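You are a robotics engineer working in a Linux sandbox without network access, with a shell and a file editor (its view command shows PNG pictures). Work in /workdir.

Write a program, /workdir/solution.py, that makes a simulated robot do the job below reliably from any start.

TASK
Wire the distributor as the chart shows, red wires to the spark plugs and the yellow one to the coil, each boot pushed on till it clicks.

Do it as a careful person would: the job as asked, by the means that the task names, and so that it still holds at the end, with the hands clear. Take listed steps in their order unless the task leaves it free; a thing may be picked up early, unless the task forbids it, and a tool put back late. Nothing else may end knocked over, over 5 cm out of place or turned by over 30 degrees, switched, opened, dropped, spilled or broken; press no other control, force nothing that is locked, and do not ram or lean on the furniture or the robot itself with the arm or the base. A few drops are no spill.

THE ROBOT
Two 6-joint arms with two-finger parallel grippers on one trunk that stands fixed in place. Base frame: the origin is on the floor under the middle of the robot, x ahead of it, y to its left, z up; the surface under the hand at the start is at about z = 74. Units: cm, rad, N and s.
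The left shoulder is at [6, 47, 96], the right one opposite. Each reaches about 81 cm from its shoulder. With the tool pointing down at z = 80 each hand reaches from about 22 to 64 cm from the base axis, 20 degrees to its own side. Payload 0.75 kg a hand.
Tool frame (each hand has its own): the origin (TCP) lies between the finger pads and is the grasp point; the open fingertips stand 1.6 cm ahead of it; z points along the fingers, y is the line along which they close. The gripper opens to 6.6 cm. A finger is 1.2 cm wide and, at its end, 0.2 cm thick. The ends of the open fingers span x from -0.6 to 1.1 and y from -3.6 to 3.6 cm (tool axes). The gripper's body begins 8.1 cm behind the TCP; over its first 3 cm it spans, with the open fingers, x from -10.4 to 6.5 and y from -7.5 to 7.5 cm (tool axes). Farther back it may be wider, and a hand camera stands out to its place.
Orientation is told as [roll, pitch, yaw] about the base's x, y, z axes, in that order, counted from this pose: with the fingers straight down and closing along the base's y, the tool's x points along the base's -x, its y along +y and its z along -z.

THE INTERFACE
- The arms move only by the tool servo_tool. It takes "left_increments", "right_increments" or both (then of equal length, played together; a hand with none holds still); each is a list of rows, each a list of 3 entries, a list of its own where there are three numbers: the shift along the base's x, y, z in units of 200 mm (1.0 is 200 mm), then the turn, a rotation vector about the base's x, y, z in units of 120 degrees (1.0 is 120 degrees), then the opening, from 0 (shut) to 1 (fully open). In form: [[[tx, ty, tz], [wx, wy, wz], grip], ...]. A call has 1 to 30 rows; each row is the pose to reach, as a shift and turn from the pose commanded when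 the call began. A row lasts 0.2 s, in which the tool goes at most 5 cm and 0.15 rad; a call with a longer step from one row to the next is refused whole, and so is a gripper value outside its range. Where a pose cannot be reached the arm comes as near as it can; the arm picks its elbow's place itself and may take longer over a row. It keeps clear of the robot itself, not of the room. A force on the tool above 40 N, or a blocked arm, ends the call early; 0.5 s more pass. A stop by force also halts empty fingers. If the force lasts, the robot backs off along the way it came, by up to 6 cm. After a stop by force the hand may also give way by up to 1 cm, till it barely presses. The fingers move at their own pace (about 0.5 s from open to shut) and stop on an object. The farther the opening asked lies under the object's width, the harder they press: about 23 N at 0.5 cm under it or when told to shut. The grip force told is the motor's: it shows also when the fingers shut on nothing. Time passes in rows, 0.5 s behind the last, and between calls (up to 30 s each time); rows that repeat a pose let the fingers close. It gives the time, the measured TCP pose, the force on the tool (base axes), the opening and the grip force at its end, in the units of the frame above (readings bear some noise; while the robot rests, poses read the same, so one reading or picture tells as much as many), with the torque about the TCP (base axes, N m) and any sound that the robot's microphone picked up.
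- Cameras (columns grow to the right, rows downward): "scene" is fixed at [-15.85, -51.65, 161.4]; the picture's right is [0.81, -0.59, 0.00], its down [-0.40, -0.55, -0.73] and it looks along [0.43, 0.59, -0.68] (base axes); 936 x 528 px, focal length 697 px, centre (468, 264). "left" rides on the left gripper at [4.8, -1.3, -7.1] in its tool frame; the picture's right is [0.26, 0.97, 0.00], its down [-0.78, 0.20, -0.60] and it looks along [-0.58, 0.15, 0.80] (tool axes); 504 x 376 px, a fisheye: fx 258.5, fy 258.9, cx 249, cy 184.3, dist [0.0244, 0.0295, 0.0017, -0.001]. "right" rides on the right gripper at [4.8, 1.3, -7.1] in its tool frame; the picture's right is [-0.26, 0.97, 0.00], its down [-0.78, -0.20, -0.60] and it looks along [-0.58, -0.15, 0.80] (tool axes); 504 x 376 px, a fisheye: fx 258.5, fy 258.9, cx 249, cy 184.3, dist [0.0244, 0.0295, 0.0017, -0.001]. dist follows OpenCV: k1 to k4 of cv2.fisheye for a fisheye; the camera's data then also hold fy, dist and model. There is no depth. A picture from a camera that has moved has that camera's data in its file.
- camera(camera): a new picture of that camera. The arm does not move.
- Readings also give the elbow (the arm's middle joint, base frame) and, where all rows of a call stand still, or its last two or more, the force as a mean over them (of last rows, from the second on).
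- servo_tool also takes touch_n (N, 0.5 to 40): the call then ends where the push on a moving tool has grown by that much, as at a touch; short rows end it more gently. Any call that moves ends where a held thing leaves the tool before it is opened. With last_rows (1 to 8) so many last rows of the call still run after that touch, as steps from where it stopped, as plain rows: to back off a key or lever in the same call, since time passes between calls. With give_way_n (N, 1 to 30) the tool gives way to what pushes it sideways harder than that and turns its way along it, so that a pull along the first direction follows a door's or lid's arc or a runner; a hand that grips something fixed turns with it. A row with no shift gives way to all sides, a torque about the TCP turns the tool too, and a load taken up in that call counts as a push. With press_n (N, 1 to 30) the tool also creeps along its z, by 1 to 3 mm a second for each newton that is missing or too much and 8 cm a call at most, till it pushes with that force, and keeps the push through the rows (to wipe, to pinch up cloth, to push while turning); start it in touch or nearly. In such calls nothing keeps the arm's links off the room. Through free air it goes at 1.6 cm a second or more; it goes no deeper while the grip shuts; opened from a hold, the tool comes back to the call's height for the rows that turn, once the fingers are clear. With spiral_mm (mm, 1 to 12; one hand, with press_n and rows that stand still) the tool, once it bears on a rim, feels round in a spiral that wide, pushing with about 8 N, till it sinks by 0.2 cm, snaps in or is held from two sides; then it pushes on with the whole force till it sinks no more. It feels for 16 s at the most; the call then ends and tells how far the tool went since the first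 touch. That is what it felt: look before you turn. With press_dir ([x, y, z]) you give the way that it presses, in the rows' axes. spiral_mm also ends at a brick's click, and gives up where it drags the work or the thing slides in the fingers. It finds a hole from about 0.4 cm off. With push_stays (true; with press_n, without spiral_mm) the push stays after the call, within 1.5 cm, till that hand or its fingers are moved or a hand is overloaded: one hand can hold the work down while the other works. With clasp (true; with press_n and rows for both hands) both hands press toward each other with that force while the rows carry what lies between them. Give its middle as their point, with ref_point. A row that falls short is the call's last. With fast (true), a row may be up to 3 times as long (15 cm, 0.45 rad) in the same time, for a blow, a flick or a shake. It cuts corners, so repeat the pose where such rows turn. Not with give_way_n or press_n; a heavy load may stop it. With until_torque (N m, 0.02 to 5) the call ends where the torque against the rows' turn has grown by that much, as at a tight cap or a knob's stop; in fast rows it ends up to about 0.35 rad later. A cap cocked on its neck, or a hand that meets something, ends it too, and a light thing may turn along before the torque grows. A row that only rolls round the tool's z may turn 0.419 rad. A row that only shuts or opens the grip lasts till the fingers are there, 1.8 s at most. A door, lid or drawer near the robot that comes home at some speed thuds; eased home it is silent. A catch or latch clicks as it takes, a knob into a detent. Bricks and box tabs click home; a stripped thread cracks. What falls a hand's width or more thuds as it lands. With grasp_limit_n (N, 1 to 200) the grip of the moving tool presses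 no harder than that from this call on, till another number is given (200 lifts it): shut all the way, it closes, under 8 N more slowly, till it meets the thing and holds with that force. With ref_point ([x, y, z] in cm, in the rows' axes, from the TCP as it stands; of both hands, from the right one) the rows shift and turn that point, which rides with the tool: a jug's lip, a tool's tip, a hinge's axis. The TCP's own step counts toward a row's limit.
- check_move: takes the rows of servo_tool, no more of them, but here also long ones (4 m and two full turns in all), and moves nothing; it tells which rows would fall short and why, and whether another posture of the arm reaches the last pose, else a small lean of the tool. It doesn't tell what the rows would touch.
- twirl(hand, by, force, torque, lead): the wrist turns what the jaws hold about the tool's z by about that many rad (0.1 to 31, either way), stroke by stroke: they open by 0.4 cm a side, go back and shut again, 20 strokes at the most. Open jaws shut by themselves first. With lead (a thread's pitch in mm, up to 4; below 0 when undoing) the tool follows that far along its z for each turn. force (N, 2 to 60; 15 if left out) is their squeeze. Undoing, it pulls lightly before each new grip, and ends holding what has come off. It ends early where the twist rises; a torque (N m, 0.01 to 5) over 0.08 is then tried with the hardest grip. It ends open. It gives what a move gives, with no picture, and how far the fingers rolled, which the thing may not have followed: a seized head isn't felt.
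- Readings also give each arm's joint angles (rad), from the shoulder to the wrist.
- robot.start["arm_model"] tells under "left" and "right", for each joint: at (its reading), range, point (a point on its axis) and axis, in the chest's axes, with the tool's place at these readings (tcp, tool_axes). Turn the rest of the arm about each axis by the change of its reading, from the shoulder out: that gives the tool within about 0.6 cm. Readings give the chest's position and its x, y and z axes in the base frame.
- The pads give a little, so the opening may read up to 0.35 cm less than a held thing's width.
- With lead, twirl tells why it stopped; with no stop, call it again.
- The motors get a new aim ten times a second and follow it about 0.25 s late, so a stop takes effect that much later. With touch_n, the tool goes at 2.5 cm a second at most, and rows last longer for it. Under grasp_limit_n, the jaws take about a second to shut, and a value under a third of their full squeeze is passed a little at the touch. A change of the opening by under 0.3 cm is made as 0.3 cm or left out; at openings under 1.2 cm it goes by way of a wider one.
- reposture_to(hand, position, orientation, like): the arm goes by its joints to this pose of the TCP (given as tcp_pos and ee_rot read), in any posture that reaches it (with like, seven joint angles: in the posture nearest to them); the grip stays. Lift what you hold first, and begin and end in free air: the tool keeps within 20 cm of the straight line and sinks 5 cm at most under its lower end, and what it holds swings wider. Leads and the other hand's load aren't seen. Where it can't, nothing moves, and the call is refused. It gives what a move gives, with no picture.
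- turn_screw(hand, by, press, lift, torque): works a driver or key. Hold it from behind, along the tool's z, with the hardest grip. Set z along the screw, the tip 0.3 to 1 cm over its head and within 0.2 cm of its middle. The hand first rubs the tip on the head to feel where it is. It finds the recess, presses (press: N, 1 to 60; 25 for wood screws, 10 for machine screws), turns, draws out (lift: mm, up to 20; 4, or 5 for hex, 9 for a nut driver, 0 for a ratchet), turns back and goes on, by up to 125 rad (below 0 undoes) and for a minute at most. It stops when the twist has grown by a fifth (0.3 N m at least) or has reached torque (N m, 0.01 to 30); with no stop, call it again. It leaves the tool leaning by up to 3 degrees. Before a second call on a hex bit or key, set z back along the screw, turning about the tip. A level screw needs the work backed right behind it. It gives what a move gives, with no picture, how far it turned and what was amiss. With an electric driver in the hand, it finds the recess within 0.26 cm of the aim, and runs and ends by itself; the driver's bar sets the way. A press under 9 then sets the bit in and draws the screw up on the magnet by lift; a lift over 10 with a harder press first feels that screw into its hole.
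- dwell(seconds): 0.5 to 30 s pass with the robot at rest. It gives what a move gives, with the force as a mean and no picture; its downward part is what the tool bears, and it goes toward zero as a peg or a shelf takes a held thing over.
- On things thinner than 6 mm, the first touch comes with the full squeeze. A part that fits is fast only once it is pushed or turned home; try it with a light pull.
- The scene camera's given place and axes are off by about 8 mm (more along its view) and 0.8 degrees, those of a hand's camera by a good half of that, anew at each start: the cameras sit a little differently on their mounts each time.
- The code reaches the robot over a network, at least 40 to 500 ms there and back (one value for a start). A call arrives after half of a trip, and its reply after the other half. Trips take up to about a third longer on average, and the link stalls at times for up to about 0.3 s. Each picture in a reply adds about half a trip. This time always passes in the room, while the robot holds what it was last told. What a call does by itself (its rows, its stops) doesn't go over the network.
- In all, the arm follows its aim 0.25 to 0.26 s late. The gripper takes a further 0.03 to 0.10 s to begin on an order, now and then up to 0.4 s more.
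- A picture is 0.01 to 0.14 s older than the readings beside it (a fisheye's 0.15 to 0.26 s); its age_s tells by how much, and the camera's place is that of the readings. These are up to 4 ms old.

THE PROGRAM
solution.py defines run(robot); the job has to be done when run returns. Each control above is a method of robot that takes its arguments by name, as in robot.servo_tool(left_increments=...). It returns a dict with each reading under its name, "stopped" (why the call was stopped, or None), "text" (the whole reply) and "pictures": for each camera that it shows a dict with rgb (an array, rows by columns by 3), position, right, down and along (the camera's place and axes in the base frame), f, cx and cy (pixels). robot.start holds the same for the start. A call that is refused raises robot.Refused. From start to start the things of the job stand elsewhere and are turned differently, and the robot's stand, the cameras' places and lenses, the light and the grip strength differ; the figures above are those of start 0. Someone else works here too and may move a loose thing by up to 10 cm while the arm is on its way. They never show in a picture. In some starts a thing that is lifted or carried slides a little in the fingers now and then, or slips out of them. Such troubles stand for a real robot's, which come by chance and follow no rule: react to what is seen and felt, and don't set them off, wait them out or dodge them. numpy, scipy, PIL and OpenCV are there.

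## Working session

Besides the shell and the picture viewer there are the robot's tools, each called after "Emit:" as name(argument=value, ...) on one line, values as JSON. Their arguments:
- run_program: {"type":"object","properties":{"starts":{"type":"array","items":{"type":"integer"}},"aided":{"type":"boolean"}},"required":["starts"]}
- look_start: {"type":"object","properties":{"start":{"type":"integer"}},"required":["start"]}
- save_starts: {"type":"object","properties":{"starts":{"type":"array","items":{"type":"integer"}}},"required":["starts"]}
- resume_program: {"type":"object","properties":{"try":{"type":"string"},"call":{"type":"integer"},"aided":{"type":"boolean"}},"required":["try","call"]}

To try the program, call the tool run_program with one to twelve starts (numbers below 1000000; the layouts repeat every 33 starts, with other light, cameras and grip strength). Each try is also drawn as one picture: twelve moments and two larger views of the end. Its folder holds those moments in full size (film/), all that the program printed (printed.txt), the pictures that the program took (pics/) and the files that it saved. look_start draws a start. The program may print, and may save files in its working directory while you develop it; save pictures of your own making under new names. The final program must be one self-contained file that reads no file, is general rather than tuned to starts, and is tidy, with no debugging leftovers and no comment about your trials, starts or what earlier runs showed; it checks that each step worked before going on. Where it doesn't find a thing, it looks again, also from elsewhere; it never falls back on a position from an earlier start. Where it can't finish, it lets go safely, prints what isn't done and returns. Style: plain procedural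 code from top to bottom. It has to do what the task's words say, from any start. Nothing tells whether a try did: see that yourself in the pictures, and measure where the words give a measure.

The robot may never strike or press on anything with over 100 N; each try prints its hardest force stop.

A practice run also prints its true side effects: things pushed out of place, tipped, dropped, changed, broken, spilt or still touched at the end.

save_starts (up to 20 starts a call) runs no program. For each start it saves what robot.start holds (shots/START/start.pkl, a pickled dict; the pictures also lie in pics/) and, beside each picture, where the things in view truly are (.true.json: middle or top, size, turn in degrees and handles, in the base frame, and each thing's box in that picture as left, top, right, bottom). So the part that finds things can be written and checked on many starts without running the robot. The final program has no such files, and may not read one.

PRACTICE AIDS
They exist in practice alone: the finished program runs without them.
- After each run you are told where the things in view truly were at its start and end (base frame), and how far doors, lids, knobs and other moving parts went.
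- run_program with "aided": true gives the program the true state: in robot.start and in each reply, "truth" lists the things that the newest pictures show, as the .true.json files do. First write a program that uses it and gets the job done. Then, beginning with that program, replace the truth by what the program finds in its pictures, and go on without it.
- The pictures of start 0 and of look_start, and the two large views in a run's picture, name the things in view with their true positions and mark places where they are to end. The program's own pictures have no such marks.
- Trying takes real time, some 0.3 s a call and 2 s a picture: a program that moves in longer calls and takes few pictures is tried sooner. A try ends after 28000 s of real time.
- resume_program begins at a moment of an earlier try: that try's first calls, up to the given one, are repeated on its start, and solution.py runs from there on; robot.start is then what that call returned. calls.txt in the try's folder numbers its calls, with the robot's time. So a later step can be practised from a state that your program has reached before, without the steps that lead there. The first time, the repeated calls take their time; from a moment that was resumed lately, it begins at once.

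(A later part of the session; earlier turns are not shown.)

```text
  cmd right 8 t 111.5 F [-17.4 -10.5  -6.9] w 6.6 None 
   miss mrad [-0.99 -2.8  11.63 -4.84 -2.86  2.48] moved [0. 0. 0. 0. 0. 0.]
track right blur 2.4 [146] [211] chi2 0.2
  route [0 0 0] lack 0.0
  cmd right 9 t 114.5 F [10.7 12.7 -1. ] w 6.6 None 
   miss mrad [-3.35  2.93 -1.71  4.92 -1.36 -0.24] moved [0. 0. 0. 0. 0. 0.]
track right blur 2.9 [106] [360] chi2 0.5
  cmd right 16 t 119.0 F [9.8 1.1 5.1] w 6.6 None 
   miss mrad [ 2.37 -2.65 -3.7   2.34  9.36 -1.9 ] moved [-884.13 -782.17  282.65 -221.65  124.79 -785.99]
track scene blur 0.9 [578] [662] chi2 0.0
engine [32.26 14.62 74.05 -0.01] [0.06 0.08 0.06 0.  ]
scene [ 0.05  0.89  0.43  0.75 -0.03  0.35] [0.   0.   0.   0.32 0.43 0.12]
left [-0.35 -0.1  -0.05 -1.47 -3.63  2.29] [0.   0.   0.   0.   0.   0.01]
left drift [-0.01  0.03  0.02 -0.11  0.04  0.08] [0. 0. 0. 0. 0. 0.]
left camera [-0.29 -0.16 -0.04  0.48 -0.15  0.06] [0.   0.01 0.01 0.07 0.05 0.06]
right [-0.38 -0.12  0.42 -1.   -0.74  1.3 ] [0.   0.   0.   0.   0.   0.01]
right drift [ 0.01  0.07  0.01  0.01 -0.11 -0.03] [0. 0. 0. 0. 0. 0.]
right camera [-0.14 -0.1  -0.02  0.14 -0.57  0.24] [0.   0.01 0.01 0.07 0.05 0.07]
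cpu 3.279066509 calls 42

start 4: the program ran to its end; ended at 113 s after 41 calls; force stops 0; side effects: none; picture: runs/012_start4/film.png
truly, at the start (base frame, cm): red plug wire middle [49.3, 35.3, 74.4]; red boot middle [34.3, 34.1, 74.9], turned -95.0 degrees; red boot middle [64.0, 31.8, 74.9], turned -95.0 degrees; red plug wire middle [47.3, 42.2, 74.4]; red boot middle [32.3, 41.2, 74.9], turned -96.0 degrees; red boot middle [62.0, 38.3, 74.9], turned -96.0 degrees; red plug wire middle [48.1, 51.6, 74.4]; red boot middle [33.9, 46.6, 74.9], turned -80.0 degrees; red boot middle [63.2, 51.9, 74.9], turned -80.0 degrees; red plug wire middle [53.8, -15.2, 74.4]; red boot middle [39.1, -11.4, 74.9], turned -95.0 degrees; red boot middle [68.8, -14.0, 74.9], turned -95.0 degrees; yellow coil wire middle [50.3, -19.7, 74.4]; yellow boot middle [35.4, -16.9, 74.9], turned -92.0 degrees; yellow boot middle [65.2, -17.7, 74.9], turned -92.0 degrees
truly, at the end (base frame, cm): red plug wire middle [49.3, 35.3, 74.4]; red boot middle [34.3, 34.1, 74.9], turned -95.0 degrees; red boot middle [64.0, 31.8, 74.9], turned -95.0 degrees; red plug wire middle [47.3, 42.2, 74.4]; red boot middle [32.3, 41.2, 74.9], turned -96.0 degrees; red boot middle [62.0, 38.3, 74.9], turned -96.0 degrees; red plug wire middle [48.1, 51.6, 74.4]; red boot middle [33.9, 46.6, 74.9], turned -80.0 degrees; red boot middle [63.2, 51.9, 74.9], turned -80.0 degrees; red plug wire middle [53.8, -15.2, 74.4]; red boot middle [39.1, -11.4, 74.9], turned -95.0 degrees; red boot middle [68.8, -14.0, 74.9], turned -95.0 degrees; yellow coil wire middle [50.3, -19.7, 74.4]; yellow boot middle [35.4, -16.9, 74.9], turned -92.0 degrees; yellow boot middle [65.2, -17.7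, 74.9], turned -92.0 degrees
-638.16   59.64  109.24  118.23  204.34]
  route [0 0 1] lack 0.0
  cmd right 21 t 63.4 F [ -5.2 -14.9   1.2] w 6.59 None 
   miss mrad [ -4.98  -0.38  -0.53  16.71  -1.85 -19.81] moved [0. 0. 0. 0. 0. 0.]
track right blur 21.4 [685] [958] chi2 2.1
  route [0 4 1] lack 0.0
  cmd right 30 t 70.6 F [3.4 2.3 0.2] w 6.59 None 
  cmd right 4 t 72.1 F [2.3 1.3 5.3] w 6.59 None 
   miss mrad [ -0.83   2.55  -5.83 -16.02  -4.49  14.28] moved [   0.     74.67   35.96  260.04    9.7  -282.31]
track right blur 14.6 [612] [834] chi2 2.9
  route [5 0 1] lack 0.0
  cmd right 30 t 79.1 F [-11.1 -14.9  -4.1] w 6.59 None 
  cmd right 30 t 85.8 F [-0.5  0.9  4.5] w 6.59 None 
   miss mrad [ -0.45   6.26  -2.72  12.3   -4.58 -12.57] moved [0. 0. 0. 0. 0. 0.]
track right blur 6.9 [659] [806] chi2 1.4
skip [1.57 0.79 1.05]
  route [0 4 1] lack 0.0
  cmd right 30 t 92.8 F [3.6 3.6 6.6] w 6.59 None 
  cmd right 21 t 97.8 F [-2.3 -0.4  4.1] w 6.59 None 
   miss mrad [ -1.76  -0.06   8.57   2.41   1.02 -15.79] moved [  0.    33.75  72.24  39.03 -55.53 -98.36]
track right blur 3.2 [433] [748] chi2 1.1
  route [0 0 0] lack 0.0
  cmd right 23 t 103.3 F [14.3  9.1  1. ] w 6.59 None 
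   miss mrad [ 3.9   8.36  3.27 -0.41 -4.28  5.47] moved [0. 0. 0. 0. 0. 0.]
track right blur 2.8 [84] [349] chi2 1.3
  route [0 0 0] lack 0.0
  cmd right 8 t 105.8 F [-2.1 -0.1  2.7] w 6.59 None 
   miss mrad [ 1.19 -3.47 -7.25 -2.58  2.94 -2.2 ] moved [0. 0. 0. 0. 0. 0.]
track right blur 2.4 [145] [218] chi2 0.4
  route [0 0 1] lack 0.0
  cmd right 9 t 108.5 F [15.5 11.6 -1.6] w 6.59 None 
   miss mrad [ 1.17  2.3   6.39 -2.43 -5.57 -5.6 ] moved [0. 0. 0. 0. 0. 0.]
track right blur 3.1 [97] [369] chi2 0.5
  cmd right 15 t 112.5 F [11.4  0.8  4.6] w 6.59 None 
   miss mrad [ 0.   -1.53 -1.56  2.02  6.08 -0.27] moved [-668.92 -891.85  449.89 -144.67   49.53 -584.44]
track scene blur 1.1 [542] [617] chi2 0.0
engine [41.63  9.9  73.9  -0.01] [0.07 0.1  0.06 0.  ]
scene [ 0.23  0.14  0.28 -0.2  -0.32  0.72] [0.   0.   0.   0.43 0.52 0.16]
left [-1.35  0.41 -0.23  3.06 -0.95  0.19] [0.   0.   0.   0.   0.   0.01]
left drift [ 0.01 -0.01 -0.02 -0.01 -0.02 -0.04] [0. 0. 0. 0. 0. 0.]
left camera [-0.34 -0.21 -0.02 -0.49  0.35  0.48] [0.   0.01 0.01 0.07 0.05 0.07]
right [-0.4   0.31 -0.44  0.46  0.75  1.54] [0.   0.   0.   0.   0.   0.01]
right drift [-0.01  0.07  0.   -0.06 -0.08  0.01] [0. 0. 0. 0. 0. 0.]
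right camera [-0.06 -0.53 -0.25 -0.02 -0.15 -0.56] [0.   0.01 0.01 0.08 0.06 0.08]
cpu 2.92720454 calls 41

start 5: the program ran to its end; ended at 133 s after 42 calls; force stops 0; side effects: none; picture: runs/012_start5/film.png
truly, at the start (base frame, cm): red plug wire middle [36.0, 35.1, 74.4]; red boot middle [20.9, 34.6, 74.9], turned -97.0 degrees; red boot middle [50.5, 30.7, 74.9], turned -98.0 degrees; red plug wire middle [35.8, 42.4, 74.4]; red boot middle [21.1, 39.1, 74.9], turned -86.0 degrees; red boot middle [50.8, 41.0, 74.9], turned -86.0 degrees; red plug wire middle [34.9, 52.1, 74.4]; red boot middle [19.8, 51.3, 74.9], turned -96.0 degrees; red boot middle [49.5, 48.1, 74.9], turned -96.0 degrees; red plug wire middle [36.7, -14.0, 74.4]; red boot middle [21.7, -11.9, 74.9], turned -89.0 degrees; red boot middle [51.5, -11.2, 74.9], turned -89.0 degrees; yellow coil wire middle [40.3, -25.4, 74.4]; yellow boot middle [25.4, -27.9, 74.9], turned -71.0 degrees; yellow boot middle [53.6, -18.4, 74.9], turned -71.0 degrees; wiring chart middle [69.4, 45.0, 87.3], turned -83.0 degrees
truly, at the end (base frame, cm): red plug wire middle [36.0, 35.1, 74.4]; red boot middle [20.9, 34.6, 74.9], turned -97.0 degrees; red boot middle [50.5, 30.7, 74.9], turned -98.0 degrees; red plug wire middle [35.8, 42.4, 74.4]; red boot middle [21.1, 39.1, 74.9], turned -86.0 degrees; red boot middle [50.8, 41.0, 74.9], turned -86.0 degrees; red plug wire middle [34.9, 52.1, 74.4]; red boot middle [19.8, 51.3, 74.9], turned -96.0 degrees; red boot middle [49.5, 48.1, 74.9], turned -96.0 degrees; red plug wire middle [36.7, -14.0, 74.4]; red boot middle [21.7, -11.9, 74.9], turned -89.0 degrees; red boot middle [51.5, -11.2, 74.9], turned -89.0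 degrees; yellow coil wire middle [40.3, -25.4, 74.4]; yellow boot middle [25.4, -27.9, 74.9], turned -71.0 degrees; yellow boot middle [53.6, -18.4, 74.9], turned -71.0 degrees; wiring chart middle [69.4, 45.0, 87.3], turned -83.0 degrees
t 74.5 F [-1.  -5.4  2.8] w 6.59 None 
   miss mrad [ -6.71   5.31  -2.84  14.21 -10.15 -11.08] moved [0. 0. 0. 0. 0. 0.]
track right blur 20.3 [677] [949] chi2 1.2
  route [0 0 1] lack 0.1
  cmd right 30 t 82.7 F [ 5.3  7.9 -7.1] w 6.59 None 
  cmd right 4 t 84.5 F [ 8.1  9.1 -5.9] w 6.59 None 
   miss mrad [  3.58   7.1    0.43  41.74  -6.93 -48.57] moved [0. 0. 0. 0. 0. 0.]
track right blur 14.8 [607] [861] chi2 2.1
  route [0 4 1] lack 0.0
  cmd right 30 t 92.5 F [-0.4 -1.3  2.3] w 6.59 None 
  cmd right 28 t 99.2 F [-0.5 -0.3  4. ] w 6.59 None 
   miss mrad [3.08 1.52 3.3  2.54 0.59 5.11] moved [  0.    62.18  49.17 -83.48 -39.94 133.3 ]
track right blur 6.8 [691] [824] chi2 4.0
  route [0 0 1] lack 0.0
  cmd right 26 t 106.3 F [1.3 1.6 4. ] w 6.59 None 
   miss mrad [-0.99  2.61 -3.27 -2.98  4.57  2.14] moved [0. 0. 0. 0. 0. 0.]
track right blur 3.6 [655] [953] chi2 1.5
  route [0 0 0] lack 0.0
  cmd right 27 t 113.5 F [13.3 10.1 -3.8] w 6.59 None 
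   miss mrad [ 2.1  -2.69  4.22 -5.09 -9.48  6.51] moved [0. 0. 0. 0. 0. 0.]
track right blur 2.9 [418] [752] chi2 0.5
  route [0 0 0] lack 0.0
  cmd right 23 t 120.0 F [ 9.4  7.6 -0.1] w 6.59 None 
   miss mrad [ 2.59  6.59 -4.93 -1.81  5.86  7.19] moved [0. 0. 0. 0. 0. 0.]
track right blur 2.5 [94] [361] chi2 0.2
  route [0 0 0] lack 0.0
  cmd right 8 t 123.5 F [-15.7  -7.2  -4.6] w 6.59 None 
   miss mrad [-2.65 -3.74  5.1   0.88  0.47 -1.62] moved [0. 0. 0. 0. 0. 0.]
track right blur 2.3 [140] [212] chi2 0.5
  route [0 0 0] lack 0.0
  cmd right 9 t 127.2 F [ 9.4  9.1 -2.1] w 6.59 None 
   miss mrad [-0.13  1.45  2.88  1.33 -4.79 -0.74] moved [0. 0. 0. 0. 0. 0.]
track right blur 2.8 [116] [369] chi2 0.7
  cmd right 15 t 132.1 F [10.3  1.5  3.4] w 6.59 None 
   miss mrad [-0.87 -0.08  1.27  0.17 -0.18 -0.88] moved [-825.42 -682.3   117.59 -163.52  172.65 -773.76]
track scene blur 1.0 [544] [623] chi2 0.0
engine [31.27 10.31 73.92  0.01] [0.06 0.08 0.05 0.  ]
scene [ 0.32 -0.28  0.43  0.06 -0.34  0.3 ] [0.   0.   0.   0.33 0.44 0.12]
left [-1.11  0.68 -0.29  4.39  1.43  2.87] [0.   0.   0.   0.   0.   0.01]
left drift [-0.01  0.   -0.02 -0.05 -0.03  0.02] [0. 0. 0. 0. 0. 0.]
left camera [-0.69 -0.2   0.03  0.24  0.22 -0.28] [0.   0.01 0.01 0.07 0.05 0.06]
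right [ 0.05 -0.06 -0.06  1.73 -0.96 -1.56] [0.   0.   0.   0.   0.   0.01]
right drift [ 0.02  0.07  0.01  0.06 -0.07 -0.07] [0. 0. 0. 0. 0. 0.]
right camera [-0.39  0.1  -0.01 -0.1  -0.34 -0.27] [0.   0.01 0.01 0.07 0.04 0.07]
cpu 3.342556069 calls 42

start 11: the program ran to its end; ended at 109 s after 42 calls; force stops 0; side effects: none; picture: runs/012_start11/film.png
truly, at the start (base frame, cm): red plug wire middle [44.8, 36.5, 74.4]; red boot middle [29.8, 35.4, 74.9], turned -95.0 degrees; red boot middle [59.4, 32.8, 74.9], turned -95.0 degrees; red plug wire middle [41.3, 41.9, 74.4]; red boot middle [26.2, 41.1, 74.9], turned -96.0 degrees; red boot middle [55.9, 37.9, 74.9], turned -96.0 degrees; red plug wire middle [41.5, 49.7, 74.4]; red boot middle [26.8, 46.4, 74.9], turned -86.0 degrees; red boot middle [56.5, 48.2, 74.9], turned -87.0 degrees; red plug wire middle [50.9, -14.3, 74.5]; red boot middle [36.2, -11.3, 74.9], turned -93.0 degrees; red boot middle [66.0, -12.8, 74.9], turned -93.0 degrees; yellow coil wire middle [42.8, -22.9, 74.4]; yellow boot middle [27.9, -25.0, 74.9], turned -72.0 degrees; yellow boot middle [56.3, -16.0, 74.9], turned -72.0 degrees
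truly, at the end (base frame, cm): red plug wire middle [44.8, 36.5, 74.4]; red boot middle [29.8, 35.4, 74.9], turned -95.0 degrees; red boot middle [59.4, 32.8, 74.9], turned -95.0 degrees; red plug wire middle [41.3, 41.9, 74.4]; red boot middle [26.2, 41.1, 74.9], turned -96.0 degrees; red boot middle [55.9, 37.9, 74.9], turned -96.0 degrees; red plug wire middle [41.5, 49.7, 74.4]; red boot middle [26.8, 46.4, 74.9], turned -86.0 degrees; red boot middle [56.5, 48.2, 74.9], turned -87.0 degrees; red plug wire middle [50.9, -14.3, 74.5]; red boot middle [36.2, -11.3, 74.9], turned -93.0 degrees; red boot middle [66.0, -12.8, 74.9], turned -93.0 degrees; yellow coil wire middle [42.8, -22.9, 74.4]; yellow boot middle [27.9, -25.0, 74.9], turned -72.0 degrees; yellow boot middle [56.3, -16.0, 74.9], turned -72.0 degrees
    1.6] w 6.6 None 
   miss mrad [ -6.47   5.01  -1.99  12.13 -10.46 -10.86] moved [0. 0. 0. 0. 0. 0.]
track right blur 20.5 [639] [961] chi2 2.0
  route [0 4 1] lack 0.1
  cmd right 30 t 68.5 F [12.1 10.6 -4.8] w 6.6 None 
  cmd right 4 t 69.8 F [1.1 2.9 4.7] w 6.6 None 
   miss mrad [  4.32   4.59  -0.92  22.93  -8.63 -30.4 ] moved [   0.     84.16   37.08  319.1    44.87 -338.24]
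track right blur 14.3 [520] [811] chi2 1.0
  route [0 4 1] lack 0.0
  cmd right 30 t 76.7 F [3.1 2.9 3.6] w 6.6 None 
  cmd right 28 t 82.8 F [0.3 3.8 5.3] w 6.6 None 
   miss mrad [-1.04  5.37 -4.97 10.24 -3.86 -0.27] moved [  0.    60.48  49.81 -98.12 -38.85 142.4 ]
track right blur 7.3 [599] [806] chi2 2.8
  route [0 0 1] lack 0.0
  cmd right 26 t 88.9 F [-2.9 -2.1  3.5] w 6.6 None 
   miss mrad [ 0.61  8.76  0.47 -4.95 -1.46 -1.68] moved [0. 0. 0. 0. 0. 0.]
track right blur 3.8 [660] [999] chi2 2.5
  route [0 0 0] lack 0.0
  cmd right 27 t 95.1 F [17.7 12.9 -3.2] w 6.6 None 
   miss mrad [ 1.59  5.72  1.52 -0.52 -6.09 -8.5 ] moved [0. 0. 0. 0. 0. 0.]
track right blur 3.1 [427] [762] chi2 0.8
  route [0 0 0] lack 0.0
  cmd right 23 t 100.5 F [12.9  9.6  0.7] w 6.6 None 
   miss mrad [-1.96  6.09 -3.43  2.85 -0.1   5.32] moved [0. 0. 0. 0. 0. 0.]
track right blur 2.6 [81] [367] chi2 0.2
  route [0 0 0] lack 0.0
  cmd right 8 t 102.8 F [-23.9 -10.6  -7.4] w 6.6 None 
   miss mrad [ 0.01 -4.89  0.84 -0.9   1.9  -4.66] moved [0. 0. 0. 0. 0. 0.]
track right blur 2.4 [136] [234] chi2 0.3
  route [0 0 0] lack 0.0
  cmd right 9 t 105.3 F [14.  11.8 -1.5] w 6.6 None 
   miss mrad [-0.65  3.33  0.36  5.1  -0.51 -2.  ] moved [0. 0. 0. 0. 0. 0.]
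track right blur 3.0 [101] [358] chi2 0.5
  cmd right 14 t 108.9 F [12.4  0.3  5. ] w 6.6 None 
   miss mrad [-0.92  5.29 -5.79  0.76  8.5  -3.95] moved [-745.41 -788.74  282.55 -131.8    95.88 -714.98]
track scene blur 0.8 [534] [647] chi2 0.1
engine [36.08 10.33 74.03  0.01] [0.06 0.09 0.06 0.  ]
scene [ 0.06  0.59 -0.27  0.53  0.52  0.89] [0.   0.   0.   0.24 0.21 0.14]
left [ 0.57 -0.36  0.53 -0.47  1.1  -0.67] [0.   0.   0.   0.   0.   0.01]
left drift [ 0.01  0.04 -0.    0.   -0.02 -0.01] [0. 0. 0. 0. 0. 0.]
left camera [-0.01  0.47  0.23  0.26  0.06  0.05] [0.   0.01 0.01 0.07 0.05 0.06]
right [-0.31 -0.45  0.51  2.65 -1.15 -2.15] [0.   0.   0.   0.   0.   0.01]
right drift [ 0.01  0.07  0.    0.03 -0.07 -0.05] [0. 0. 0. 0. 0. 0.]
right camera [-0.06  0.37  0.05  0.23 -0.19  0.59] [0.   0.01 0.01 0.07 0.05 0.07]
cpu 3.410415318 calls 42

start 12: the program ran to its end; ended at 111 s after 42 calls; force stops 0; side effects: none; picture: runs/012_start12/film.png
truly, at the start (base frame, cm): red plug wire middle [42.0, 29.6, 74.4]; red boot middle [26.9, 28.4, 74.9], turned -95.0 degrees; red boot middle [56.6, 26.1, 74.9], turned -95.0 degrees; red plug wire middle [42.4, 37.1, 74.4]; red boot middle [27.4, 35.1, 74.9], turned -92.0 degrees; red boot middle [57.2, 34.2, 74.9], turned -92.0 degrees; red plug wire middle [40.9, 46.9, 74.4]; red boot middle [26.4, 42.6, 74.9], turned -83.0 degrees; red boot middle [56.0, 46.5, 74.9], turned -83.0 degrees; red plug wire middle [54.6, -22.0, 74.4]; red boot middle [40.0, -18.5, 74.9], turned -95.0 degrees; red boot middle [69.5, -20.1, 74.9], turned -91.0 degrees; yellow coil wire middle [48.5, -32.0, 74.8]; yellow boot middle [33.4, -33.1, 74.9], turned 85.0 degrees; yellow boot middle [63.2, -35.8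, 74.9], turned 85.0 degrees
truly, at the end (base frame, cm): red plug wire middle [42.0, 29.6, 74.4]; red boot middle [26.9, 28.4, 74.9], turned -95.0 degrees; red boot middle [56.6, 26.1, 74.9], turned -95.0 degrees; red plug wire middle [42.4, 37.1, 74.4]; red boot middle [27.4, 35.1, 74.9], turned -92.0 degrees; red boot middle [57.2, 34.2, 74.9], turned -92.0 degrees; red plug wire middle [40.9, 46.9, 74.4]; red boot middle [26.4, 42.6, 74.9], turned -83.0 degrees; red boot middle [56.0, 46.5, 74.9], turned -83.0 degrees; red plug wire middle [54.6, -22.0, 74.4]; red boot middle [40.0, -18.5, 74.9], turned -95.0 degrees; red boot middle [69.5, -20.1, 74.9], turned -91.0 degrees; yellow coil wire middle [48.5, -32.0, 74.8]; yellow boot middle [33.4, -33.1, 74.9], turned 85.0 degrees; yellow boot middle [63.2, -35.8, 74.9], turned 85.0 degrees
  1. ] w 6.61 None 
   miss mrad [-3.6   4.53  0.18 14.07 -1.12 -6.32] moved [0. 0. 0. 0. 0. 0.]
track right blur 20.3 [692] [920] chi2 2.7
  route [0 4 1] lack 0.0
  cmd right 30 t 69.8 F [ 9.8  7.8 -4.3] w 6.61 None 
  cmd right 4 t 71.2 F [1.6 2.5 6. ] w 6.61 None 
   miss mrad [ -1.57  10.71  -6.35  14.54  -3.93 -24.45] moved [   0.     91.32   38.77  263.58   41.23 -290.88]
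track right blur 15.2 [601] [849] chi2 2.4
  route [5 0 1] lack 0.0
  cmd right 30 t 78.2 F [ -9.4 -11.1  -3.5] w 6.61 None 
  cmd right 29 t 84.6 F [1.7 0.8 5.3] w 6.61 None 
   miss mrad [ 0.92  5.48  9.74 -6.02 -9.01 21.61] moved [0. 0. 0. 0. 0. 0.]
track right blur 7.2 [647] [800] chi2 0.8
  route [0 0 1] lack 0.0
  cmd right 26 t 90.7 F [-3.5 -2.2  3.3] w 6.61 None 
   miss mrad [ -3.95  -0.92   9.13   2.04 -13.58 -28.07] moved [0. 0. 0. 0. 0. 0.]
track right blur 3.7 [637] [906] chi2 0.3
  route [0 0 0] lack 0.0
  cmd right 28 t 97.1 F [ 8.1  5.1 -4. ] w 6.61 None 
   miss mrad [ 0.47 -2.51  7.81 -8.4  -7.51  7.15] moved [0. 0. 0. 0. 0. 0.]
track right blur 2.9 [429] [767] chi2 0.8
  route [0 0 0] lack 0.0
  cmd right 23 t 102.6 F [11.4  7.5  0.8] w 6.61 None 
   miss mrad [ 2.21  5.69  1.96  0.95 -0.48  9.59] moved [0. 0. 0. 0. 0. 0.]
track right blur 2.6 [92] [361] chi2 0.3
  route [0 0 0] lack 0.0
  cmd right 8 t 104.9 F [-19.   -6.2  -6. ] w 6.61 None 
   miss mrad [ -1.06 -12.39  12.52   0.18  -2.66   5.22] moved [0. 0. 0. 0. 0. 0.]
track right blur 2.3 [146] [237] chi2 0.1
  route [0 0 0] lack 0.0
  cmd right 9 t 107.5 F [12.   8.2 -1.5] w 6.61 None 
   miss mrad [ -4.39  10.84  -7.39   0.46   0.06 -11.37] moved [0. 0. 0. 0. 0. 0.]
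track right blur 2.9 [134] [402] chi2 0.9
  cmd right 13 t 110.9 F [8.6 0.1 2.3] w 6.61 None 
   miss mrad [ 0.08 -1.79  2.99  1.41  1.8   2.82] moved [-613.88 -693.85  144.67 -185.82  119.95 -545.14]
track scene blur 0.6 [453] [501] chi2 0.1
engine [36.38  5.1  73.95  0.01] [0.07 0.09 0.06 0.  ]
scene [-0.02 -0.88 -0.64  0.14  0.32  0.19] [0.   0.   0.   0.28 0.37 0.15]
left [ 0.96 -0.16  0.36 -1.99  0.77 -0.54] [0.   0.   0.   0.   0.   0.01]
left drift [ 0.   -0.    0.02 -0.06  0.03  0.01] [0. 0. 0. 0. 0. 0.]
left camera [-0.37  0.06 -0.11  0.57  0.16  0.01] [0.   0.01 0.01 0.07 0.05 0.07]
right [ 1.17 -0.04  0.44 -1.76 -1.63  1.3 ] [0.   0.   0.   0.   0.   0.01]
right drift [ 0.    0.09  0.   -0.02 -0.13 -0.  ] [0. 0. 0. 0. 0. 0.]
right camera [-0.33  0.01  0.07  0.23  0.21 -0.14] [0.   0.01 0.01 0.07 0.04 0.07]
cpu 3.183591489 calls 42

start 13: the program ran to its end; ended at 111 s after 42 calls; force stops 0; side effects: none; picture: runs/012_start13/film.png
truly, at the start (base frame, cm): red plug wire middle [48.6, 22.3, 74.4]; red boot middle [33.5, 22.0, 74.9], turned -98.0 degrees; red boot middle [63.1, 17.9, 74.9], turned -98.0 degrees; red plug wire middle [40.2, 30.4, 74.4]; red boot middle [25.4, 27.4, 74.9], turned -88.0 degrees; red boot middle [55.2, 28.6, 74.9], turned -88.0 degrees; red plug wire middle [48.4, 35.2, 74.4]; red boot middle [33.4, 35.9, 74.9], turned -102.0 degrees; red boot middle [62.5, 29.7, 74.9], turned -102.0 degrees; red plug wire middle [47.8, -22.8, 74.4]; red boot middle [32.4, -21.2, 74.9], turned -82.0 degrees; red boot middle [63.2, -21.9, 74.9], turned -102.0 degrees; yellow coil wire middle [56.5, -29.5, 74.4]; yellow boot middle [41.8, -33.4, 74.9], turned -66.0 degrees; yellow boot middle [69.1, -21.3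, 74.9], turned -66.0 degrees
truly, at the end (base frame, cm): red plug wire middle [48.6, 22.3, 74.4]; red boot middle [33.5, 22.0, 74.9], turned -98.0 degrees; red boot middle [63.1, 17.9, 74.9], turned -98.0 degrees; red plug wire middle [40.2, 30.4, 74.4]; red boot middle [25.4, 27.4, 74.9], turned -88.0 degrees; red boot middle [55.2, 28.6, 74.9], turned -88.0 degrees; red plug wire middle [48.4, 35.2, 74.4]; red boot middle [33.4, 35.9, 74.9], turned -102.0 degrees; red boot middle [62.5, 29.7, 74.9], turned -102.0 degrees; red plug wire middle [47.8, -22.8, 74.4]; red boot middle [32.4, -21.2, 74.9], turned -82.0 degrees; red boot middle [63.2, -21.9, 74.9], turned -102.0 degrees; yellow coil wire middle [56.5, -29.5, 74.4]; yellow boot middle [41.8, -33.4, 74.9], turned -66.0 degrees; yellow boot middle [69.1, -21.3, 74.9], turned -66.0 degrees
6.59 None 
   miss mrad [ -6.27   2.09  -1.23  16.4   -8.03 -16.43] moved [0. 0. 0. 0. 0. 0.]
track right blur 20.3 [654] [937] chi2 4.6
  route [0 4 1] lack 0.0
  cmd right 30 t 69.7 F [10.9  6.7 -3.5] w 6.59 None 
  cmd right 4 t 71.1 F [2.1 2.1 5.6] w 6.59 None 
   miss mrad [  5.96   1.83  -6.35  -3.82 -16.88   1.99] moved [   0.     97.74   40.06  228.25   34.51 -264.24]
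track right blur 14.9 [565] [839] chi2 4.7
  route [5 0 1] lack 0.0
  cmd right 30 t 78.2 F [-1.3 -3.1  1.6] w 6.59 None 
  cmd right 29 t 84.6 F [ 3.8  9.7 -6.1] w 6.59 None 
   miss mrad [ 2.31  2.68  2.56 -3.73 -6.36  3.72] moved [0. 0. 0. 0. 0. 0.]
track right blur 7.1 [668] [823] chi2 4.7
  route [0 0 1] lack 0.0
  cmd right 27 t 90.8 F [-12.4  -7.3  -0.8] w 6.59 None 
   miss mrad [  5.33  -5.41   2.45 -11.45  -9.02  14.35] moved [0. 0. 0. 0. 0. 0.]
track right blur 3.6 [584] [923] chi2 4.1
  route [0 0 0] lack 0.0
  cmd right 27 t 97.1 F [16.6  7.2 -3. ] w 6.59 None 
   miss mrad [  1.57   4.18  -7.93 -12.59  -2.5   13.56] moved [0. 0. 0. 0. 0. 0.]
track right blur 2.9 [449] [838] chi2 4.9
  route [0 0 0] lack 0.0
  cmd right 23 t 102.5 F [12.7  6.3  0.6] w 6.59 None 
   miss mrad [ 1.56  6.13 -6.71 -0.18  6.87 12.66] moved [0. 0. 0. 0. 0. 0.]
track right blur 2.5 [92] [372] chi2 1.4
  route [0 0 0] lack 0.0
  cmd right 8 t 104.9 F [-19.9  -4.2  -5.9] w 6.59 None 
   miss mrad [-1.67 -3.81  2.66  1.57  6.09  0.09] moved [0. 0. 0. 0. 0. 0.]
track right blur 2.2 [160] [241] chi2 2.4
  route [0 0 0] lack 0.0
  cmd right 9 t 107.5 F [12.9  6.7 -2.3] w 6.59 None 
   miss mrad [-0.77  2.26  1.07  3.65  5.19 -0.37] moved [0. 0. 0. 0. 0. 0.]
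track right blur 2.8 [80] [394] chi2 0.8
  cmd right 12 t 110.6 F [7.4 0.2 0.4] w 6.59 None 
   miss mrad [-4.24  0.03  3.02  1.18  6.95 -6.28] moved [-547.31 -613.12   17.6   -82.27  160.35 -511.05]
track scene blur 0.7 [478] [549] chi2 0.2
engine [36.28  0.43 74.04  0.01] [0.06 0.09 0.06 0.  ]
scene [-0.6   0.09 -0.26 -1.    0.98  0.43] [0.   0.   0.   0.26 0.34 0.14]
left [-0.62  0.06  0.14  2.6   0.89 -0.31] [0.   0.   0.   0.   0.   0.01]
left drift [ 0.01  0.04 -0.01  0.01 -0.05  0.01] [0. 0. 0. 0. 0. 0.]
left camera [-0.09  0.33  0.23 -0.08 -0.2  -0.07] [0.   0.01 0.01 0.07 0.05 0.07]
right [-0.26 -0.65  0.23  3.17 -0.54 -1.31] [0.   0.   0.   0.   0.   0.01]
right drift [ 0.03  0.09  0.05  0.05  0.02 -0.12] [0. 0. 0. 0. 0. 0.]
right camera [-0.18  0.08 -0.09  0.19  0.13 -0.71] [0.   0.01 0.01 0.07 0.05 0.07]
cpu 3.3635626100000002 calls 42

start 14: the program ran to its end; ended at 122 s after 42 calls; force stops 0; side effects: none; picture: runs/012_start14/film.png
truly, at the start (base frame, cm): red plug wire middle [39.8, 39.9, 74.4]; red boot middle [25.5, 35.2, 74.9], turned -81.0 degrees; red boot middle [54.9, 39.8, 74.9], turned -81.0 degrees; red plug wire middle [41.9, 47.5, 74.4]; red boot middle [26.9, 45.4, 74.9], turned -91.0 degrees; red boot middle [56.7, 44.9, 74.9], turned -91.0 degrees; red plug wire middle [41.5, 55.7, 74.4]; red boot middle [26.4, 55.8, 74.9], turned -99.0 degrees; red boot middle [55.8, 50.9, 74.9], turned -99.0 degrees; red plug wire middle [40.7, -12.5, 74.4]; red boot middle [25.7, -10.5, 74.9], turned -88.0 degrees; red boot middle [55.5, -9.6, 74.9], turned -88.0 degrees; yellow coil wire middle [46.2, -20.1, 74.4]; yellow boot middle [31.3, -22.0, 74.9], turned -74.0 degrees; yellow boot middle [59.8,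 -13.5, 74.9], turned -73.0 degrees
truly, at the end (base frame, cm): red plug wire middle [39.8, 39.9, 74.4]; red boot middle [25.5, 35.2, 74.9], turned -81.0 degrees; red boot middle [54.9, 39.8, 74.9], turned -81.0 degrees; red plug wire middle [41.9, 47.5, 74.4]; red boot middle [26.9, 45.4, 74.9], turned -91.0 degrees; red boot middle [56.7, 44.9, 74.9], turned -91.0 degrees; red plug wire middle [41.5, 55.7, 74.4]; red boot middle [26.4, 55.8, 74.9], turned -99.0 degrees; red boot middle [55.8, 50.9, 74.9], turned -99.0 degrees; red plug wire middle [40.7, -12.5, 74.4]; red boot middle [25.7, -10.5, 74.9], turned -88.0 degrees; red boot middle [55.5, -9.6, 74.9], turned -88.0 degrees; yellow coil wire middle [46.2, -20.1, 74.4]; yellow boot middle [31.3, -22.0, 74.9], turned -74.0 degrees; yellow boot middle [59.8, -13.5, 74.9], turned -73.0 degrees
   6.31  -3.    15.6   -9.8  -12.43] moved [0. 0. 0. 0. 0. 0.]
track right blur 21.4 [649] [912] chi2 5.7
  route [0 4 1] lack 0.0
  cmd right 30 t 75.8 F [10.4 11.8 -4.3] w 6.59 None 
  cmd right 4 t 77.4 F [0.7 1.7 4. ] w 6.59 None 
   miss mrad [ -0.94   5.68  -5.65 -19.86  -9.1   14.79] moved [   0.     73.9    37.18  415.56   26.22 -429.15]
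track right blur 14.4 [585] [838] chi2 7.7
  route [0 4 1] lack 0.0
  cmd right 30 t 84.8 F [-10.8 -15.4  -4.7] w 6.59 None 
  cmd right 29 t 91.4 F [1.  4.5 4.7] w 6.59 None 
   miss mrad [ 3.48  6.77 -3.4   7.19  0.89  3.65] moved [  0.    49.56  55.38 -78.33 -46.64 122.35]
track right blur 6.8 [659] [838] chi2 4.1
  route [0 0 1] lack 0.0
  cmd right 26 t 98.0 F [2.9 3.2 6. ] w 6.59 None 
   miss mrad [  2.64 -10.18  14.92  -7.82 -18.76 -13.45] moved [0. 0. 0. 0. 0. 0.]
track right blur 3.4 [653] [942] chi2 4.6
  route [0 0 0] lack 0.0
  cmd right 27 t 104.8 F [19.3 16.  -1.8] w 6.59 None 
   miss mrad [  0.91  -5.19  21.11   5.59 -17.43 -10.45] moved [0. 0. 0. 0. 0. 0.]
track right blur 2.9 [429] [719] chi2 2.0
  route [0 0 0] lack 0.0
  cmd right 23 t 110.8 F [11.7 10.2  2.2] w 6.59 None 
   miss mrad [ 2.93  1.16  8.11 -3.06 -4.62 16.41] moved [0. 0. 0. 0. 0. 0.]
track right blur 2.6 [93] [381] chi2 1.1
  route [0 0 0] lack 0.0
  cmd right 8 t 113.7 F [-5.  -3.2  1. ] w 6.59 None 
   miss mrad [  0.19 -22.16  37.55  -3.37 -22.54  -6.49] moved [0. 0. 0. 0. 0. 0.]
track right blur 2.3 [159] [232] chi2 0.4
  route [0 0 0] lack 0.0
  cmd right 9 t 116.8 F [12.9 12.7 -0.9] w 6.59 None 
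   miss mrad [  0.57  15.56 -11.37   0.88  11.87  -2.01] moved [0. 0. 0. 0. 0. 0.]
track right blur 2.9 [72] [396] chi2 0.5
  cmd right 16 t 121.3 F [12.   1.1  4.8] w 6.59 None 
   miss mrad [-2.2  -6.63  1.21 -1.56 -0.58 -1.93] moved [-817.8  -910.78  489.85 -138.37  -10.8  -776.42]
track scene blur 0.9 [455] [563] chi2 0.1
engine [36.11 15.78 74.01  0.02] [0.07 0.08 0.06 0.  ]
scene [ 0.7   0.55 -0.43  0.24  0.39 -0.52] [0.   0.   0.   0.42 0.42 0.17]
left [ 1.18 -0.23  0.36 -0.02  2.28 -1.89] [0.   0.   0.   0.   0.   0.01]
left drift [-0.    0.09  0.05 -0.07  0.03  0.02] [0. 0. 0. 0. 0. 0.]
left camera [-0.1  -0.17 -0.28  0.07  0.02  0.48] [0.   0.01 0.01 0.07 0.05 0.06]
right [ 0.25 -0.14  0.3   2.65 -2.5  -0.44] [0.   0.   0.   0.   0.   0.01]
right drift [ 0.    0.01  0.    0.01 -0.    0.  ] [0. 0. 0. 0. 0. 0.]
right camera [-0.47  0.6   0.34  0.06  0.11 -1.45] [0.   0.01 0.01 0.07 0.05 0.08]
cpu 3.2841297779999996 calls 42

start 23: the program ran to its end; ended at 132 s after 42 calls; force stops 0; side effects: none; picture: runs/012_start23/film.png
truly, at the start (base frame, cm): red plug wire middle [37.6, 30.8, 74.4]; red boot middle [22.7, 28.4, 74.9], turned -90.0 degrees; red boot middle [52.5, 28.5, 74.9], turned -90.0 degrees; red plug wire middle [37.1, 37.3, 74.4]; red boot middle [22.1, 35.7, 74.9], turned -93.0 degrees; red boot middle [51.9, 34.0, 74.9], turned -93.0 degrees; red plug wire middle [37.6, 45.7, 74.4]; red boot middle [23.3, 41.2, 74.9], turned -82.0 degrees; red boot middle [52.7, 45.5, 74.9], turned -82.0 degrees; red plug wire middle [44.4, -18.3, 74.4]; red boot middle [29.6, -14.0, 74.9], turned -92.0 degrees; red boot middle [59.7, -19.8, 74.9], turned -108.0 degrees; yellow coil wire middle [49.4, -19.2, 75.0];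 yellow boot middle [39.1, -30.5, 74.9], turned 127.0 degrees; yellow boot middle [62.3, -11.1, 74.9], turned 133.0 degrees
truly, at the end (base frame, cm): red plug wire middle [37.6, 30.8, 74.4]; red boot middle [22.7, 28.4, 74.9], turned -90.0 degrees; red boot middle [52.5, 28.5, 74.9], turned -90.0 degrees; red plug wire middle [37.1, 37.3, 74.4]; red boot middle [22.1, 35.7, 74.9], turned -93.0 degrees; red boot middle [51.9, 34.0, 74.9], turned -93.0 degrees; red plug wire middle [37.6, 45.7, 74.4]; red boot middle [23.3, 41.2, 74.9], turned -82.0 degrees; red boot middle [52.7, 45.5, 74.9], turned -82.0 degrees; red plug wire middle [44.4, -18.3, 74.4]; red boot middle [29.6, -14.0, 74.9], turned -92.0 degrees; red boot middle [59.7, -19.8, 74.9], turned -108.0 degrees; yellow coil wire middle [49.4, -19.2, 75.0]; yellow boot middle [39.1, -30.5, 74.9], turned 127.0 degrees; yellow boot middle [62.3, -11.1, 74.9], turned 133.0 degrees; wiring chart middle [68.3, 40.6, 87.3], turned -87.0 degrees
 None 
   miss mrad [-5.52  8.61 -8.11 14.33 -2.03 -9.85] moved [0. 0. 0. 0. 0. 0.]
track right blur 19.9 [638] [947] chi2 2.0
  route [0 4 1] lack 0.0
  cmd right 30 t 82.5 F [ 9.4  9.4 -3.8] w 6.61 None 
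  cmd right 5 t 84.5 F [2.5 3.3 4.4] w 6.61 None 
   miss mrad [  2.     7.25  -3.52   7.72  -5.54 -15.59] moved [   0.    102.33   41.65  298.57   75.92 -322.5 ]
track right blur 14.6 [572] [836] chi2 1.8
  route [0 4 1] lack 0.0
  cmd right 30 t 92.5 F [6.8 8.4 4.3] w 6.61 None 
  cmd right 28 t 99.1 F [0.1 1.8 5.7] w 6.61 None 
   miss mrad [ 2.04  4.13 -2.87 11.73 -1.82  1.95] moved [   0.     71.43   50.54 -102.31  -35.82  155.09]
track right blur 7.1 [615] [808] chi2 1.8
  route [0 0 1] lack 0.0
  cmd right 26 t 106.2 F [2.6 2.5 5.1] w 6.61 None 
   miss mrad [ 0.07 10.86 -8.72 -3.41  3.04  0.27] moved [0. 0. 0. 0. 0. 0.]
track right blur 3.8 [617] [895] chi2 0.3
  route [0 0 0] lack 0.0
  cmd right 27 t 113.5 F [13.3  7.8 -2.8] w 6.61 None 
   miss mrad [  1.37   1.49  11.17  13.19 -12.84 -23.42] moved [0. 0. 0. 0. 0. 0.]
track right blur 3.0 [440] [767] chi2 0.3
  route [0 0 0] lack 0.0
  cmd right 23 t 120.0 F [11.1  6.1  1.7] w 6.61 None 
   miss mrad [  8.18  -1.58  15.84  -3.96 -14.68  27.93] moved [0. 0. 0. 0. 0. 0.]
track right blur 2.6 [90] [356] chi2 0.5
  route [0 0 0] lack 0.0
  cmd right 8 t 123.5 F [-16.7  -5.1  -5.8] w 6.61 None 
   miss mrad [ 0.43 -3.3  21.65 -8.15 -3.29 -8.64] moved [0. 0. 0. 0. 0. 0.]
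track right blur 2.3 [135] [231] chi2 0.3
  route [0 0 0] lack 0.0
  cmd right 9 t 127.1 F [11.4  9.3 -0.8] w 6.61 None 
   miss mrad [ 1.84 -1.7   5.05 -4.29 -4.28 -4.36] moved [0. 0. 0. 0. 0. 0.]
track right blur 2.8 [141] [392] chi2 0.5
  cmd right 13 t 131.5 F [ 0.   1.4 -8.5] w 6.61 None 
   miss mrad [ 8.24  1.03 -2.24 -5.64  7.25  8.83] moved [-705.47 -565.68  -39.36 -206.38  204.05 -637.56]
track scene blur 0.7 [507] [628] chi2 0.0
engine [31.4   4.88 74.03  0.  ] [0.07 0.09 0.06 0.  ]
scene [ 0.61 -0.35 -0.03  0.24 -0.12 -0.55] [0.   0.   0.   0.25 0.33 0.13]
left [ 0.45 -0.3   0.07 -1.94  0.1  -0.78] [0.   0.   0.   0.   0.   0.01]
left drift [0.   0.02 0.02 0.01 0.02 0.  ] [0. 0. 0. 0. 0. 0.]
left camera [-0.55  0.01 -0.06 -0.05 -0.04 -0.6 ] [0.   0.01 0.01 0.07 0.05 0.07]
right [ 0.76 -0.12  0.53 -2.15 -0.68 -0.12] [0.   0.   0.   0.   0.   0.01]
right drift [-0.01  0.02 -0.02 -0.08 -0.09  0.01] [0. 0. 0. 0. 0. 0.]
right camera [-0.16  0.22  0.11  0.21  0.34  0.17] [0.   0.01 0.01 0.07 0.05 0.07]
cpu 3.18395439 calls 42

start 28: the program ran to its end; ended at 118 s after 42 calls; force stops 0; side effects: none; picture: runs/012_start28/film.png
truly, at the start (base frame, cm): red plug wire middle [34.3, 23.4, 74.4]; red boot middle [20.1, 18.2, 74.9], turned -79.0 degrees; red boot middle [49.4, 23.9, 74.9], turned -79.0 degrees; red plug wire middle [37.2, 32.2, 74.4]; red boot middle [22.3, 29.7, 74.9], turned -89.0 degrees; red boot middle [52.1, 29.9, 74.9], turned -90.0 degrees; red plug wire middle [36.0, 41.0, 74.4]; red boot middle [21.8, 36.0, 74.9], turned -80.0 degrees; red boot middle [51.1, 41.3, 74.9], turned -80.0 degrees; red plug wire middle [44.5, -25.9, 74.8]; red boot middle [30.1, -21.9, 74.9], turned -97.0 degrees; red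 boot middle [59.7, -25.6, 74.9], turned -97.0 degrees; yellow coil wire middle [36.8, -31.2, 74.4]; yellow boot middle [21.7, -30.3, 74.9], turned -84.0 degrees; yellow boot middle [51.4, -27.3, 74.9], turned -84.0 degrees
truly, at the end (base frame, cm): red plug wire middle [34.3, 23.4, 74.4]; red boot middle [20.1, 18.2, 74.9], turned -79.0 degrees; red boot middle [49.4, 23.9, 74.9], turned -79.0 degrees; red plug wire middle [37.2, 32.2, 74.4]; red boot middle [22.3, 29.7, 74.9], turned -89.0 degrees; red boot middle [52.1, 29.9, 74.9], turned -90.0 degrees; red plug wire middle [36.0, 41.0, 74.4]; red boot middle [21.8, 36.0, 74.9], turned -80.0 degrees; red boot middle [51.1, 41.3, 74.9], turned -80.0 degrees; red plug wire middle [44.5, -25.9, 74.8]; red boot middle [30.1, -21.9, 74.9], turned -97.0 degrees; yellow coil wire middle [36.8, -31.2, 74.4]; yellow boot middle [21.7, -30.3, 74.9], turned -84.0 degrees; yellow boot middle [51.4, -27.3, 74.9], turned -84.0 degrees
5  10.74 -10.83   6.43  -8.66  -3.88] moved [0. 0. 0. 0. 0. 0.]
track right blur 19.3 [665] [948] chi2 1.1
  route [0 4 1] lack 0.0
  cmd right 30 t 74.5 F [11.   8.8 -4. ] w 6.61 None 
  cmd right 4 t 76.0 F [2.1 2.5 6. ] w 6.61 None 
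   miss mrad [  0.55   8.73   0.18  23.14  -2.09 -29.24] moved [   0.    112.64   44.41  271.98   65.73 -306.92]
track right blur 14.7 [570] [791] chi2 2.9
  route [0 4 1] lack 0.0
  cmd right 30 t 83.2 F [10.8 12.7  1.4] w 6.61 None 
  cmd right 28 t 89.6 F [1.  2.2 4.9] w 6.61 None 
   miss mrad [ 4.87 12.79 -5.2  -0.38  0.22 17.9 ] moved [   0.     81.37   52.9  -123.01  -31.54  179.28]
track right blur 7.2 [651] [812] chi2 0.7
  route [0 0 1] lack 0.0
  cmd right 27 t 96.2 F [2.7 2.1 5.6] w 6.61 None 
   miss mrad [ -3.61   9.19  12.41   7.49 -11.22 -29.26] moved [0. 0. 0. 0. 0. 0.]
track right blur 3.9 [646] [964] chi2 1.5
  route [0 0 0] lack 0.0
  cmd right 28 t 103.0 F [14.2  6.3 -4.3] w 6.61 None 
   miss mrad [  1.46   3.65  17.62  10.25 -20.13  -8.46] moved [0. 0. 0. 0. 0. 0.]
track right blur 3.1 [424] [754] chi2 0.9
  route [0 0 0] lack 0.0
  cmd right 23 t 108.7 F [10.5  5.5  0. ] w 6.61 None 
   miss mrad [ 0.17 -7.   20.4  -4.04 -9.31 17.44] moved [0. 0. 0. 0. 0. 0.]
track right blur 2.6 [59] [322] chi2 0.2
  route [0 0 0] lack 0.0
  cmd right 8 t 111.4 F [-15.3  -4.3  -5.9] w 6.61 None 
   miss mrad [  2.11 -12.12  16.88  -8.13   0.09   1.66] moved [0. 0. 0. 0. 0. 0.]
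track right blur 2.6 [131] [219] chi2 0.1
  route [0 0 0] lack 0.0
  cmd right 9 t 114.3 F [12.4  7.5 -1.5] w 6.61 None 
   miss mrad [ -4.16   9.54   5.12   1.31 -11.99  -9.61] moved [0. 0. 0. 0. 0. 0.]
track right blur 2.9 [139] [362] chi2 0.5
  cmd right 12 t 117.8 F [ 2.3  2.  -7.8] w 6.61 None 
   miss mrad [-3.05 -3.45 -0.22  2.63  2.68 -3.35] moved [-607.   -490.71 -157.77 -145.38  233.51 -562.41]
track scene blur 0.9 [330] [726] chi2 0.1
engine [31.63  0.05 73.97 -0.  ] [0.06 0.09 0.05 0.  ]
scene [-0.04 -0.57 -0.26  0.33 -0.41  0.35] [0.   0.   0.   0.3  0.26 0.23]
left [-0.65  0.36 -0.25  1.77 -0.49 -4.69] [0.   0.   0.   0.   0.   0.01]
left drift [-0.   -0.01 -0.03 -0.01 -0.03  0.03] [0. 0. 0. 0. 0. 0.]
left camera [-0.02  0.32 -0.11 -0.15  0.08  0.1 ] [0.   0.01 0.01 0.07 0.05 0.07]
right [-0.14  0.03  0.27  0.49 -0.44 -1.97] [0.   0.   0.   0.   0.   0.01]
right drift [-0.01  0.07  0.   -0.03 -0.08  0.05] [0. 0. 0. 0. 0. 0.]
right camera [ 0.05  0.09 -0.06 -0.14 -0.03  0.89] [0.   0.01 0.01 0.06 0.05 0.07]
cpu 3.28079999 calls 42

start 32: the program ran to its end; ended at 100 s after 37 calls; force stops 0; side effects: none; picture: runs/012_start32/film.png
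truly, at the start (base frame, cm): red plug wire middle [48.2, 23.7, 74.4]; red boot middle [33.2, 22.4, 74.9], turned -94.0 degrees; red boot middle [62.9, 20.2, 74.9], turned -94.0 degrees; red plug wire middle [40.1, 25.5, 75.2]; red boot middle [26.3, 19.7, 75.1], turned -81.0 degrees; red boot middle [55.2, 26.8, 75.0], turned -77.0 degrees; red plug wire middle [50.3, 40.5, 74.4]; red boot middle [35.5, 43.4, 74.9], turned -110.0 degrees; red boot middle [63.4, 33.1, 74.9], turned -110.0 degrees; red plug wire middle [48.2, -25.9, 74.4]; red boot middle [33.4, -22.7, 74.9], turned -93.0 degrees; red boot middle [63.2, -24.1, 74.9], turned -93.0 degrees; yellow coil wire middle [50.9, -32.5, 74.4]; yellow boot middle [35.8, -31.4, 74.9], turned -85.0 degrees; yellow boot middle [65.5, -28.7, 74.9], turned -85.0 degrees
truly, at the end (base frame, cm): red plug wire middle [48.2, 23.7, 74.4]; red boot middle [33.2, 22.4, 74.9], turned -94.0 degrees; red plug wire middle [40.1, 25.5, 75.2]; red boot middle [26.3, 19.7, 75.1], turned -81.0 degrees; red boot middle [55.2, 26.8, 75.0], turned -77.0 degrees; red plug wire middle [50.3, 40.5, 74.4]; red boot middle [35.5, 43.4, 74.9], turned -110.0 degrees; red boot middle [63.4, 33.1, 74.9], turned -110.0 degrees; red plug wire middle [48.2, -25.9, 74.4]; red boot middle [33.4, -22.7, 74.9], turned -93.0 degrees; red boot middle [63.2, -24.1, 74.9], turned -93.0 degrees; yellow coil wire middle [50.9, -32.5, 74.4]; yellow boot middle [35.8, -31.4, 74.9], turned -85.0 degrees; yellow boot middle [65.5, -28.7, 74.9], turned -85.0 degrees
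None 
   miss mrad [  0.32 -45.43  75.21  -2.96 -40.63   1.94] moved [0. 0. 0. 0. 0. 0.]
track left blur 25.3 [9] [287] chi2 0.3
  route [0 0 1] lack 0.0
  cmd left 8 t 55.9 F [16.4  1.1 -2.2] w 6.59 None 
   miss mrad [-0.02  8.65 -3.03  1.35  4.3  -0.46] moved [0. 0. 0. 0. 0. 0.]
track left blur 26.8 [17] [449] chi2 10.2
  cmd left 10 t 58.8 F [10.6  0.7  4.4] w 6.59 None 
   miss mrad [-6.51  2.96 -2.34  0.3   2.38 -1.52] moved [-140.72 -814.74  319.37  -36.64   37.71 -129.57]
  route [0 0 1] lack 0.0
  cmd right 25 t 64.5 F [ -3.2 -25.2  -1.2] w 6.59 None 
   miss mrad [ -3.42  39.77 -74.69  19.19  34.1  -30.92] moved [0. 0. 0. 0. 0. 0.]
track right blur 33.8 [86] [920] chi2 14.1
skip [ 1.57  1.01 -1.57]
  route [0 0 1] lack 0.0
  cmd right 29 t 71.3 F [ 2.3  6.3 -5.5] w 6.59 None 
   miss mrad [  0.22  -3.42  82.49 -57.   -62.6   67.44] moved [0. 0. 0. 0. 0. 0.]
track right blur 32.4 [40] [726] chi2 1.7
skip [1.57 0.79 1.05]
  route [10  0  0] lack 0.0
  cmd right 30 t 78.2 F [3.7 6.8 6.4] w 6.59 None 
  cmd right 23 t 83.4 F [-12.1 -11.1   1.2] w 6.59 None 
   miss mrad [ -5.81  -5.54  16.2   10.02 -14.84 -25.01] moved [0. 0. 0. 0. 0. 0.]
track right blur 39.3 [18] [732] chi2 5.1
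  route [0 0 1] lack 0.0
  cmd right 23 t 89.1 F [ 8.3 17.4  2.2] w 6.59 None 
   miss mrad [-8.74  6.82 -3.32  1.11  6.55  0.42] moved [0. 0. 0. 0. 0. 0.]
track right blur 21.1 [51] [761] chi2 6.7
  route [0 0 0] lack 0.0
  cmd right 8 t 91.6 F [-13.6 -13.8  -6.2] w 6.59 None 
   miss mrad [ 0.26 -7.32  8.82 -1.25  1.4   3.68] moved [0. 0. 0. 0. 0. 0.]
track right blur 24.9 [19] [468] chi2 3.7
  route [0 0 0] lack 0.0
  cmd right 9 t 94.4 F [ -5.1 -13.1   0. ] w 6.59 None 
   miss mrad [  0.68   4.27 -13.57   3.18   4.41   4.38] moved [0. 0. 0. 0. 0. 0.]
track right blur 27.1 [43] [809] chi2 6.0
  cmd right 22 t 99.8 F [9.6 1.4 6.7] w 6.59 None 
   miss mrad [ 7.94 -3.68  4.43  1.83 -2.76  5.56] moved [-1149.68 -1109.25   844.28  -232.2    -37.16 -1116.51]
track scene blur 15.0 [10] [518] chi2 0.1
engine [36.8  25.6  74.   -0.42] [2.   2.   0.1  0.04]
scene [0. 0. 0. 0. 0. 0.] [0.02 0.02 0.02 0.7  0.7  1.2 ]
left [0. 0. 0. 0. 0. 0.] [0.02 0.02 0.02 0.04 0.04 0.04]
left drift [0. 0. 0. 0. 0. 0.] [0. 0. 0. 0. 0. 0.]
left camera [0. 0. 0. 0. 0. 0.] [0.01 0.01 0.01 0.35 0.35 0.55]
right [0. 0. 0. 0. 0. 0.] [0.02 0.02 0.02 0.04 0.04 0.04]
right drift [0. 0. 0. 0. 0. 0.] [0. 0. 0. 0. 0. 0.]
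right camera [0. 0. 0. 0. 0. 0.] [0.01 0.01 0.01 0.35 0.35 0.55]
cpu 4.348062276 calls 37
```

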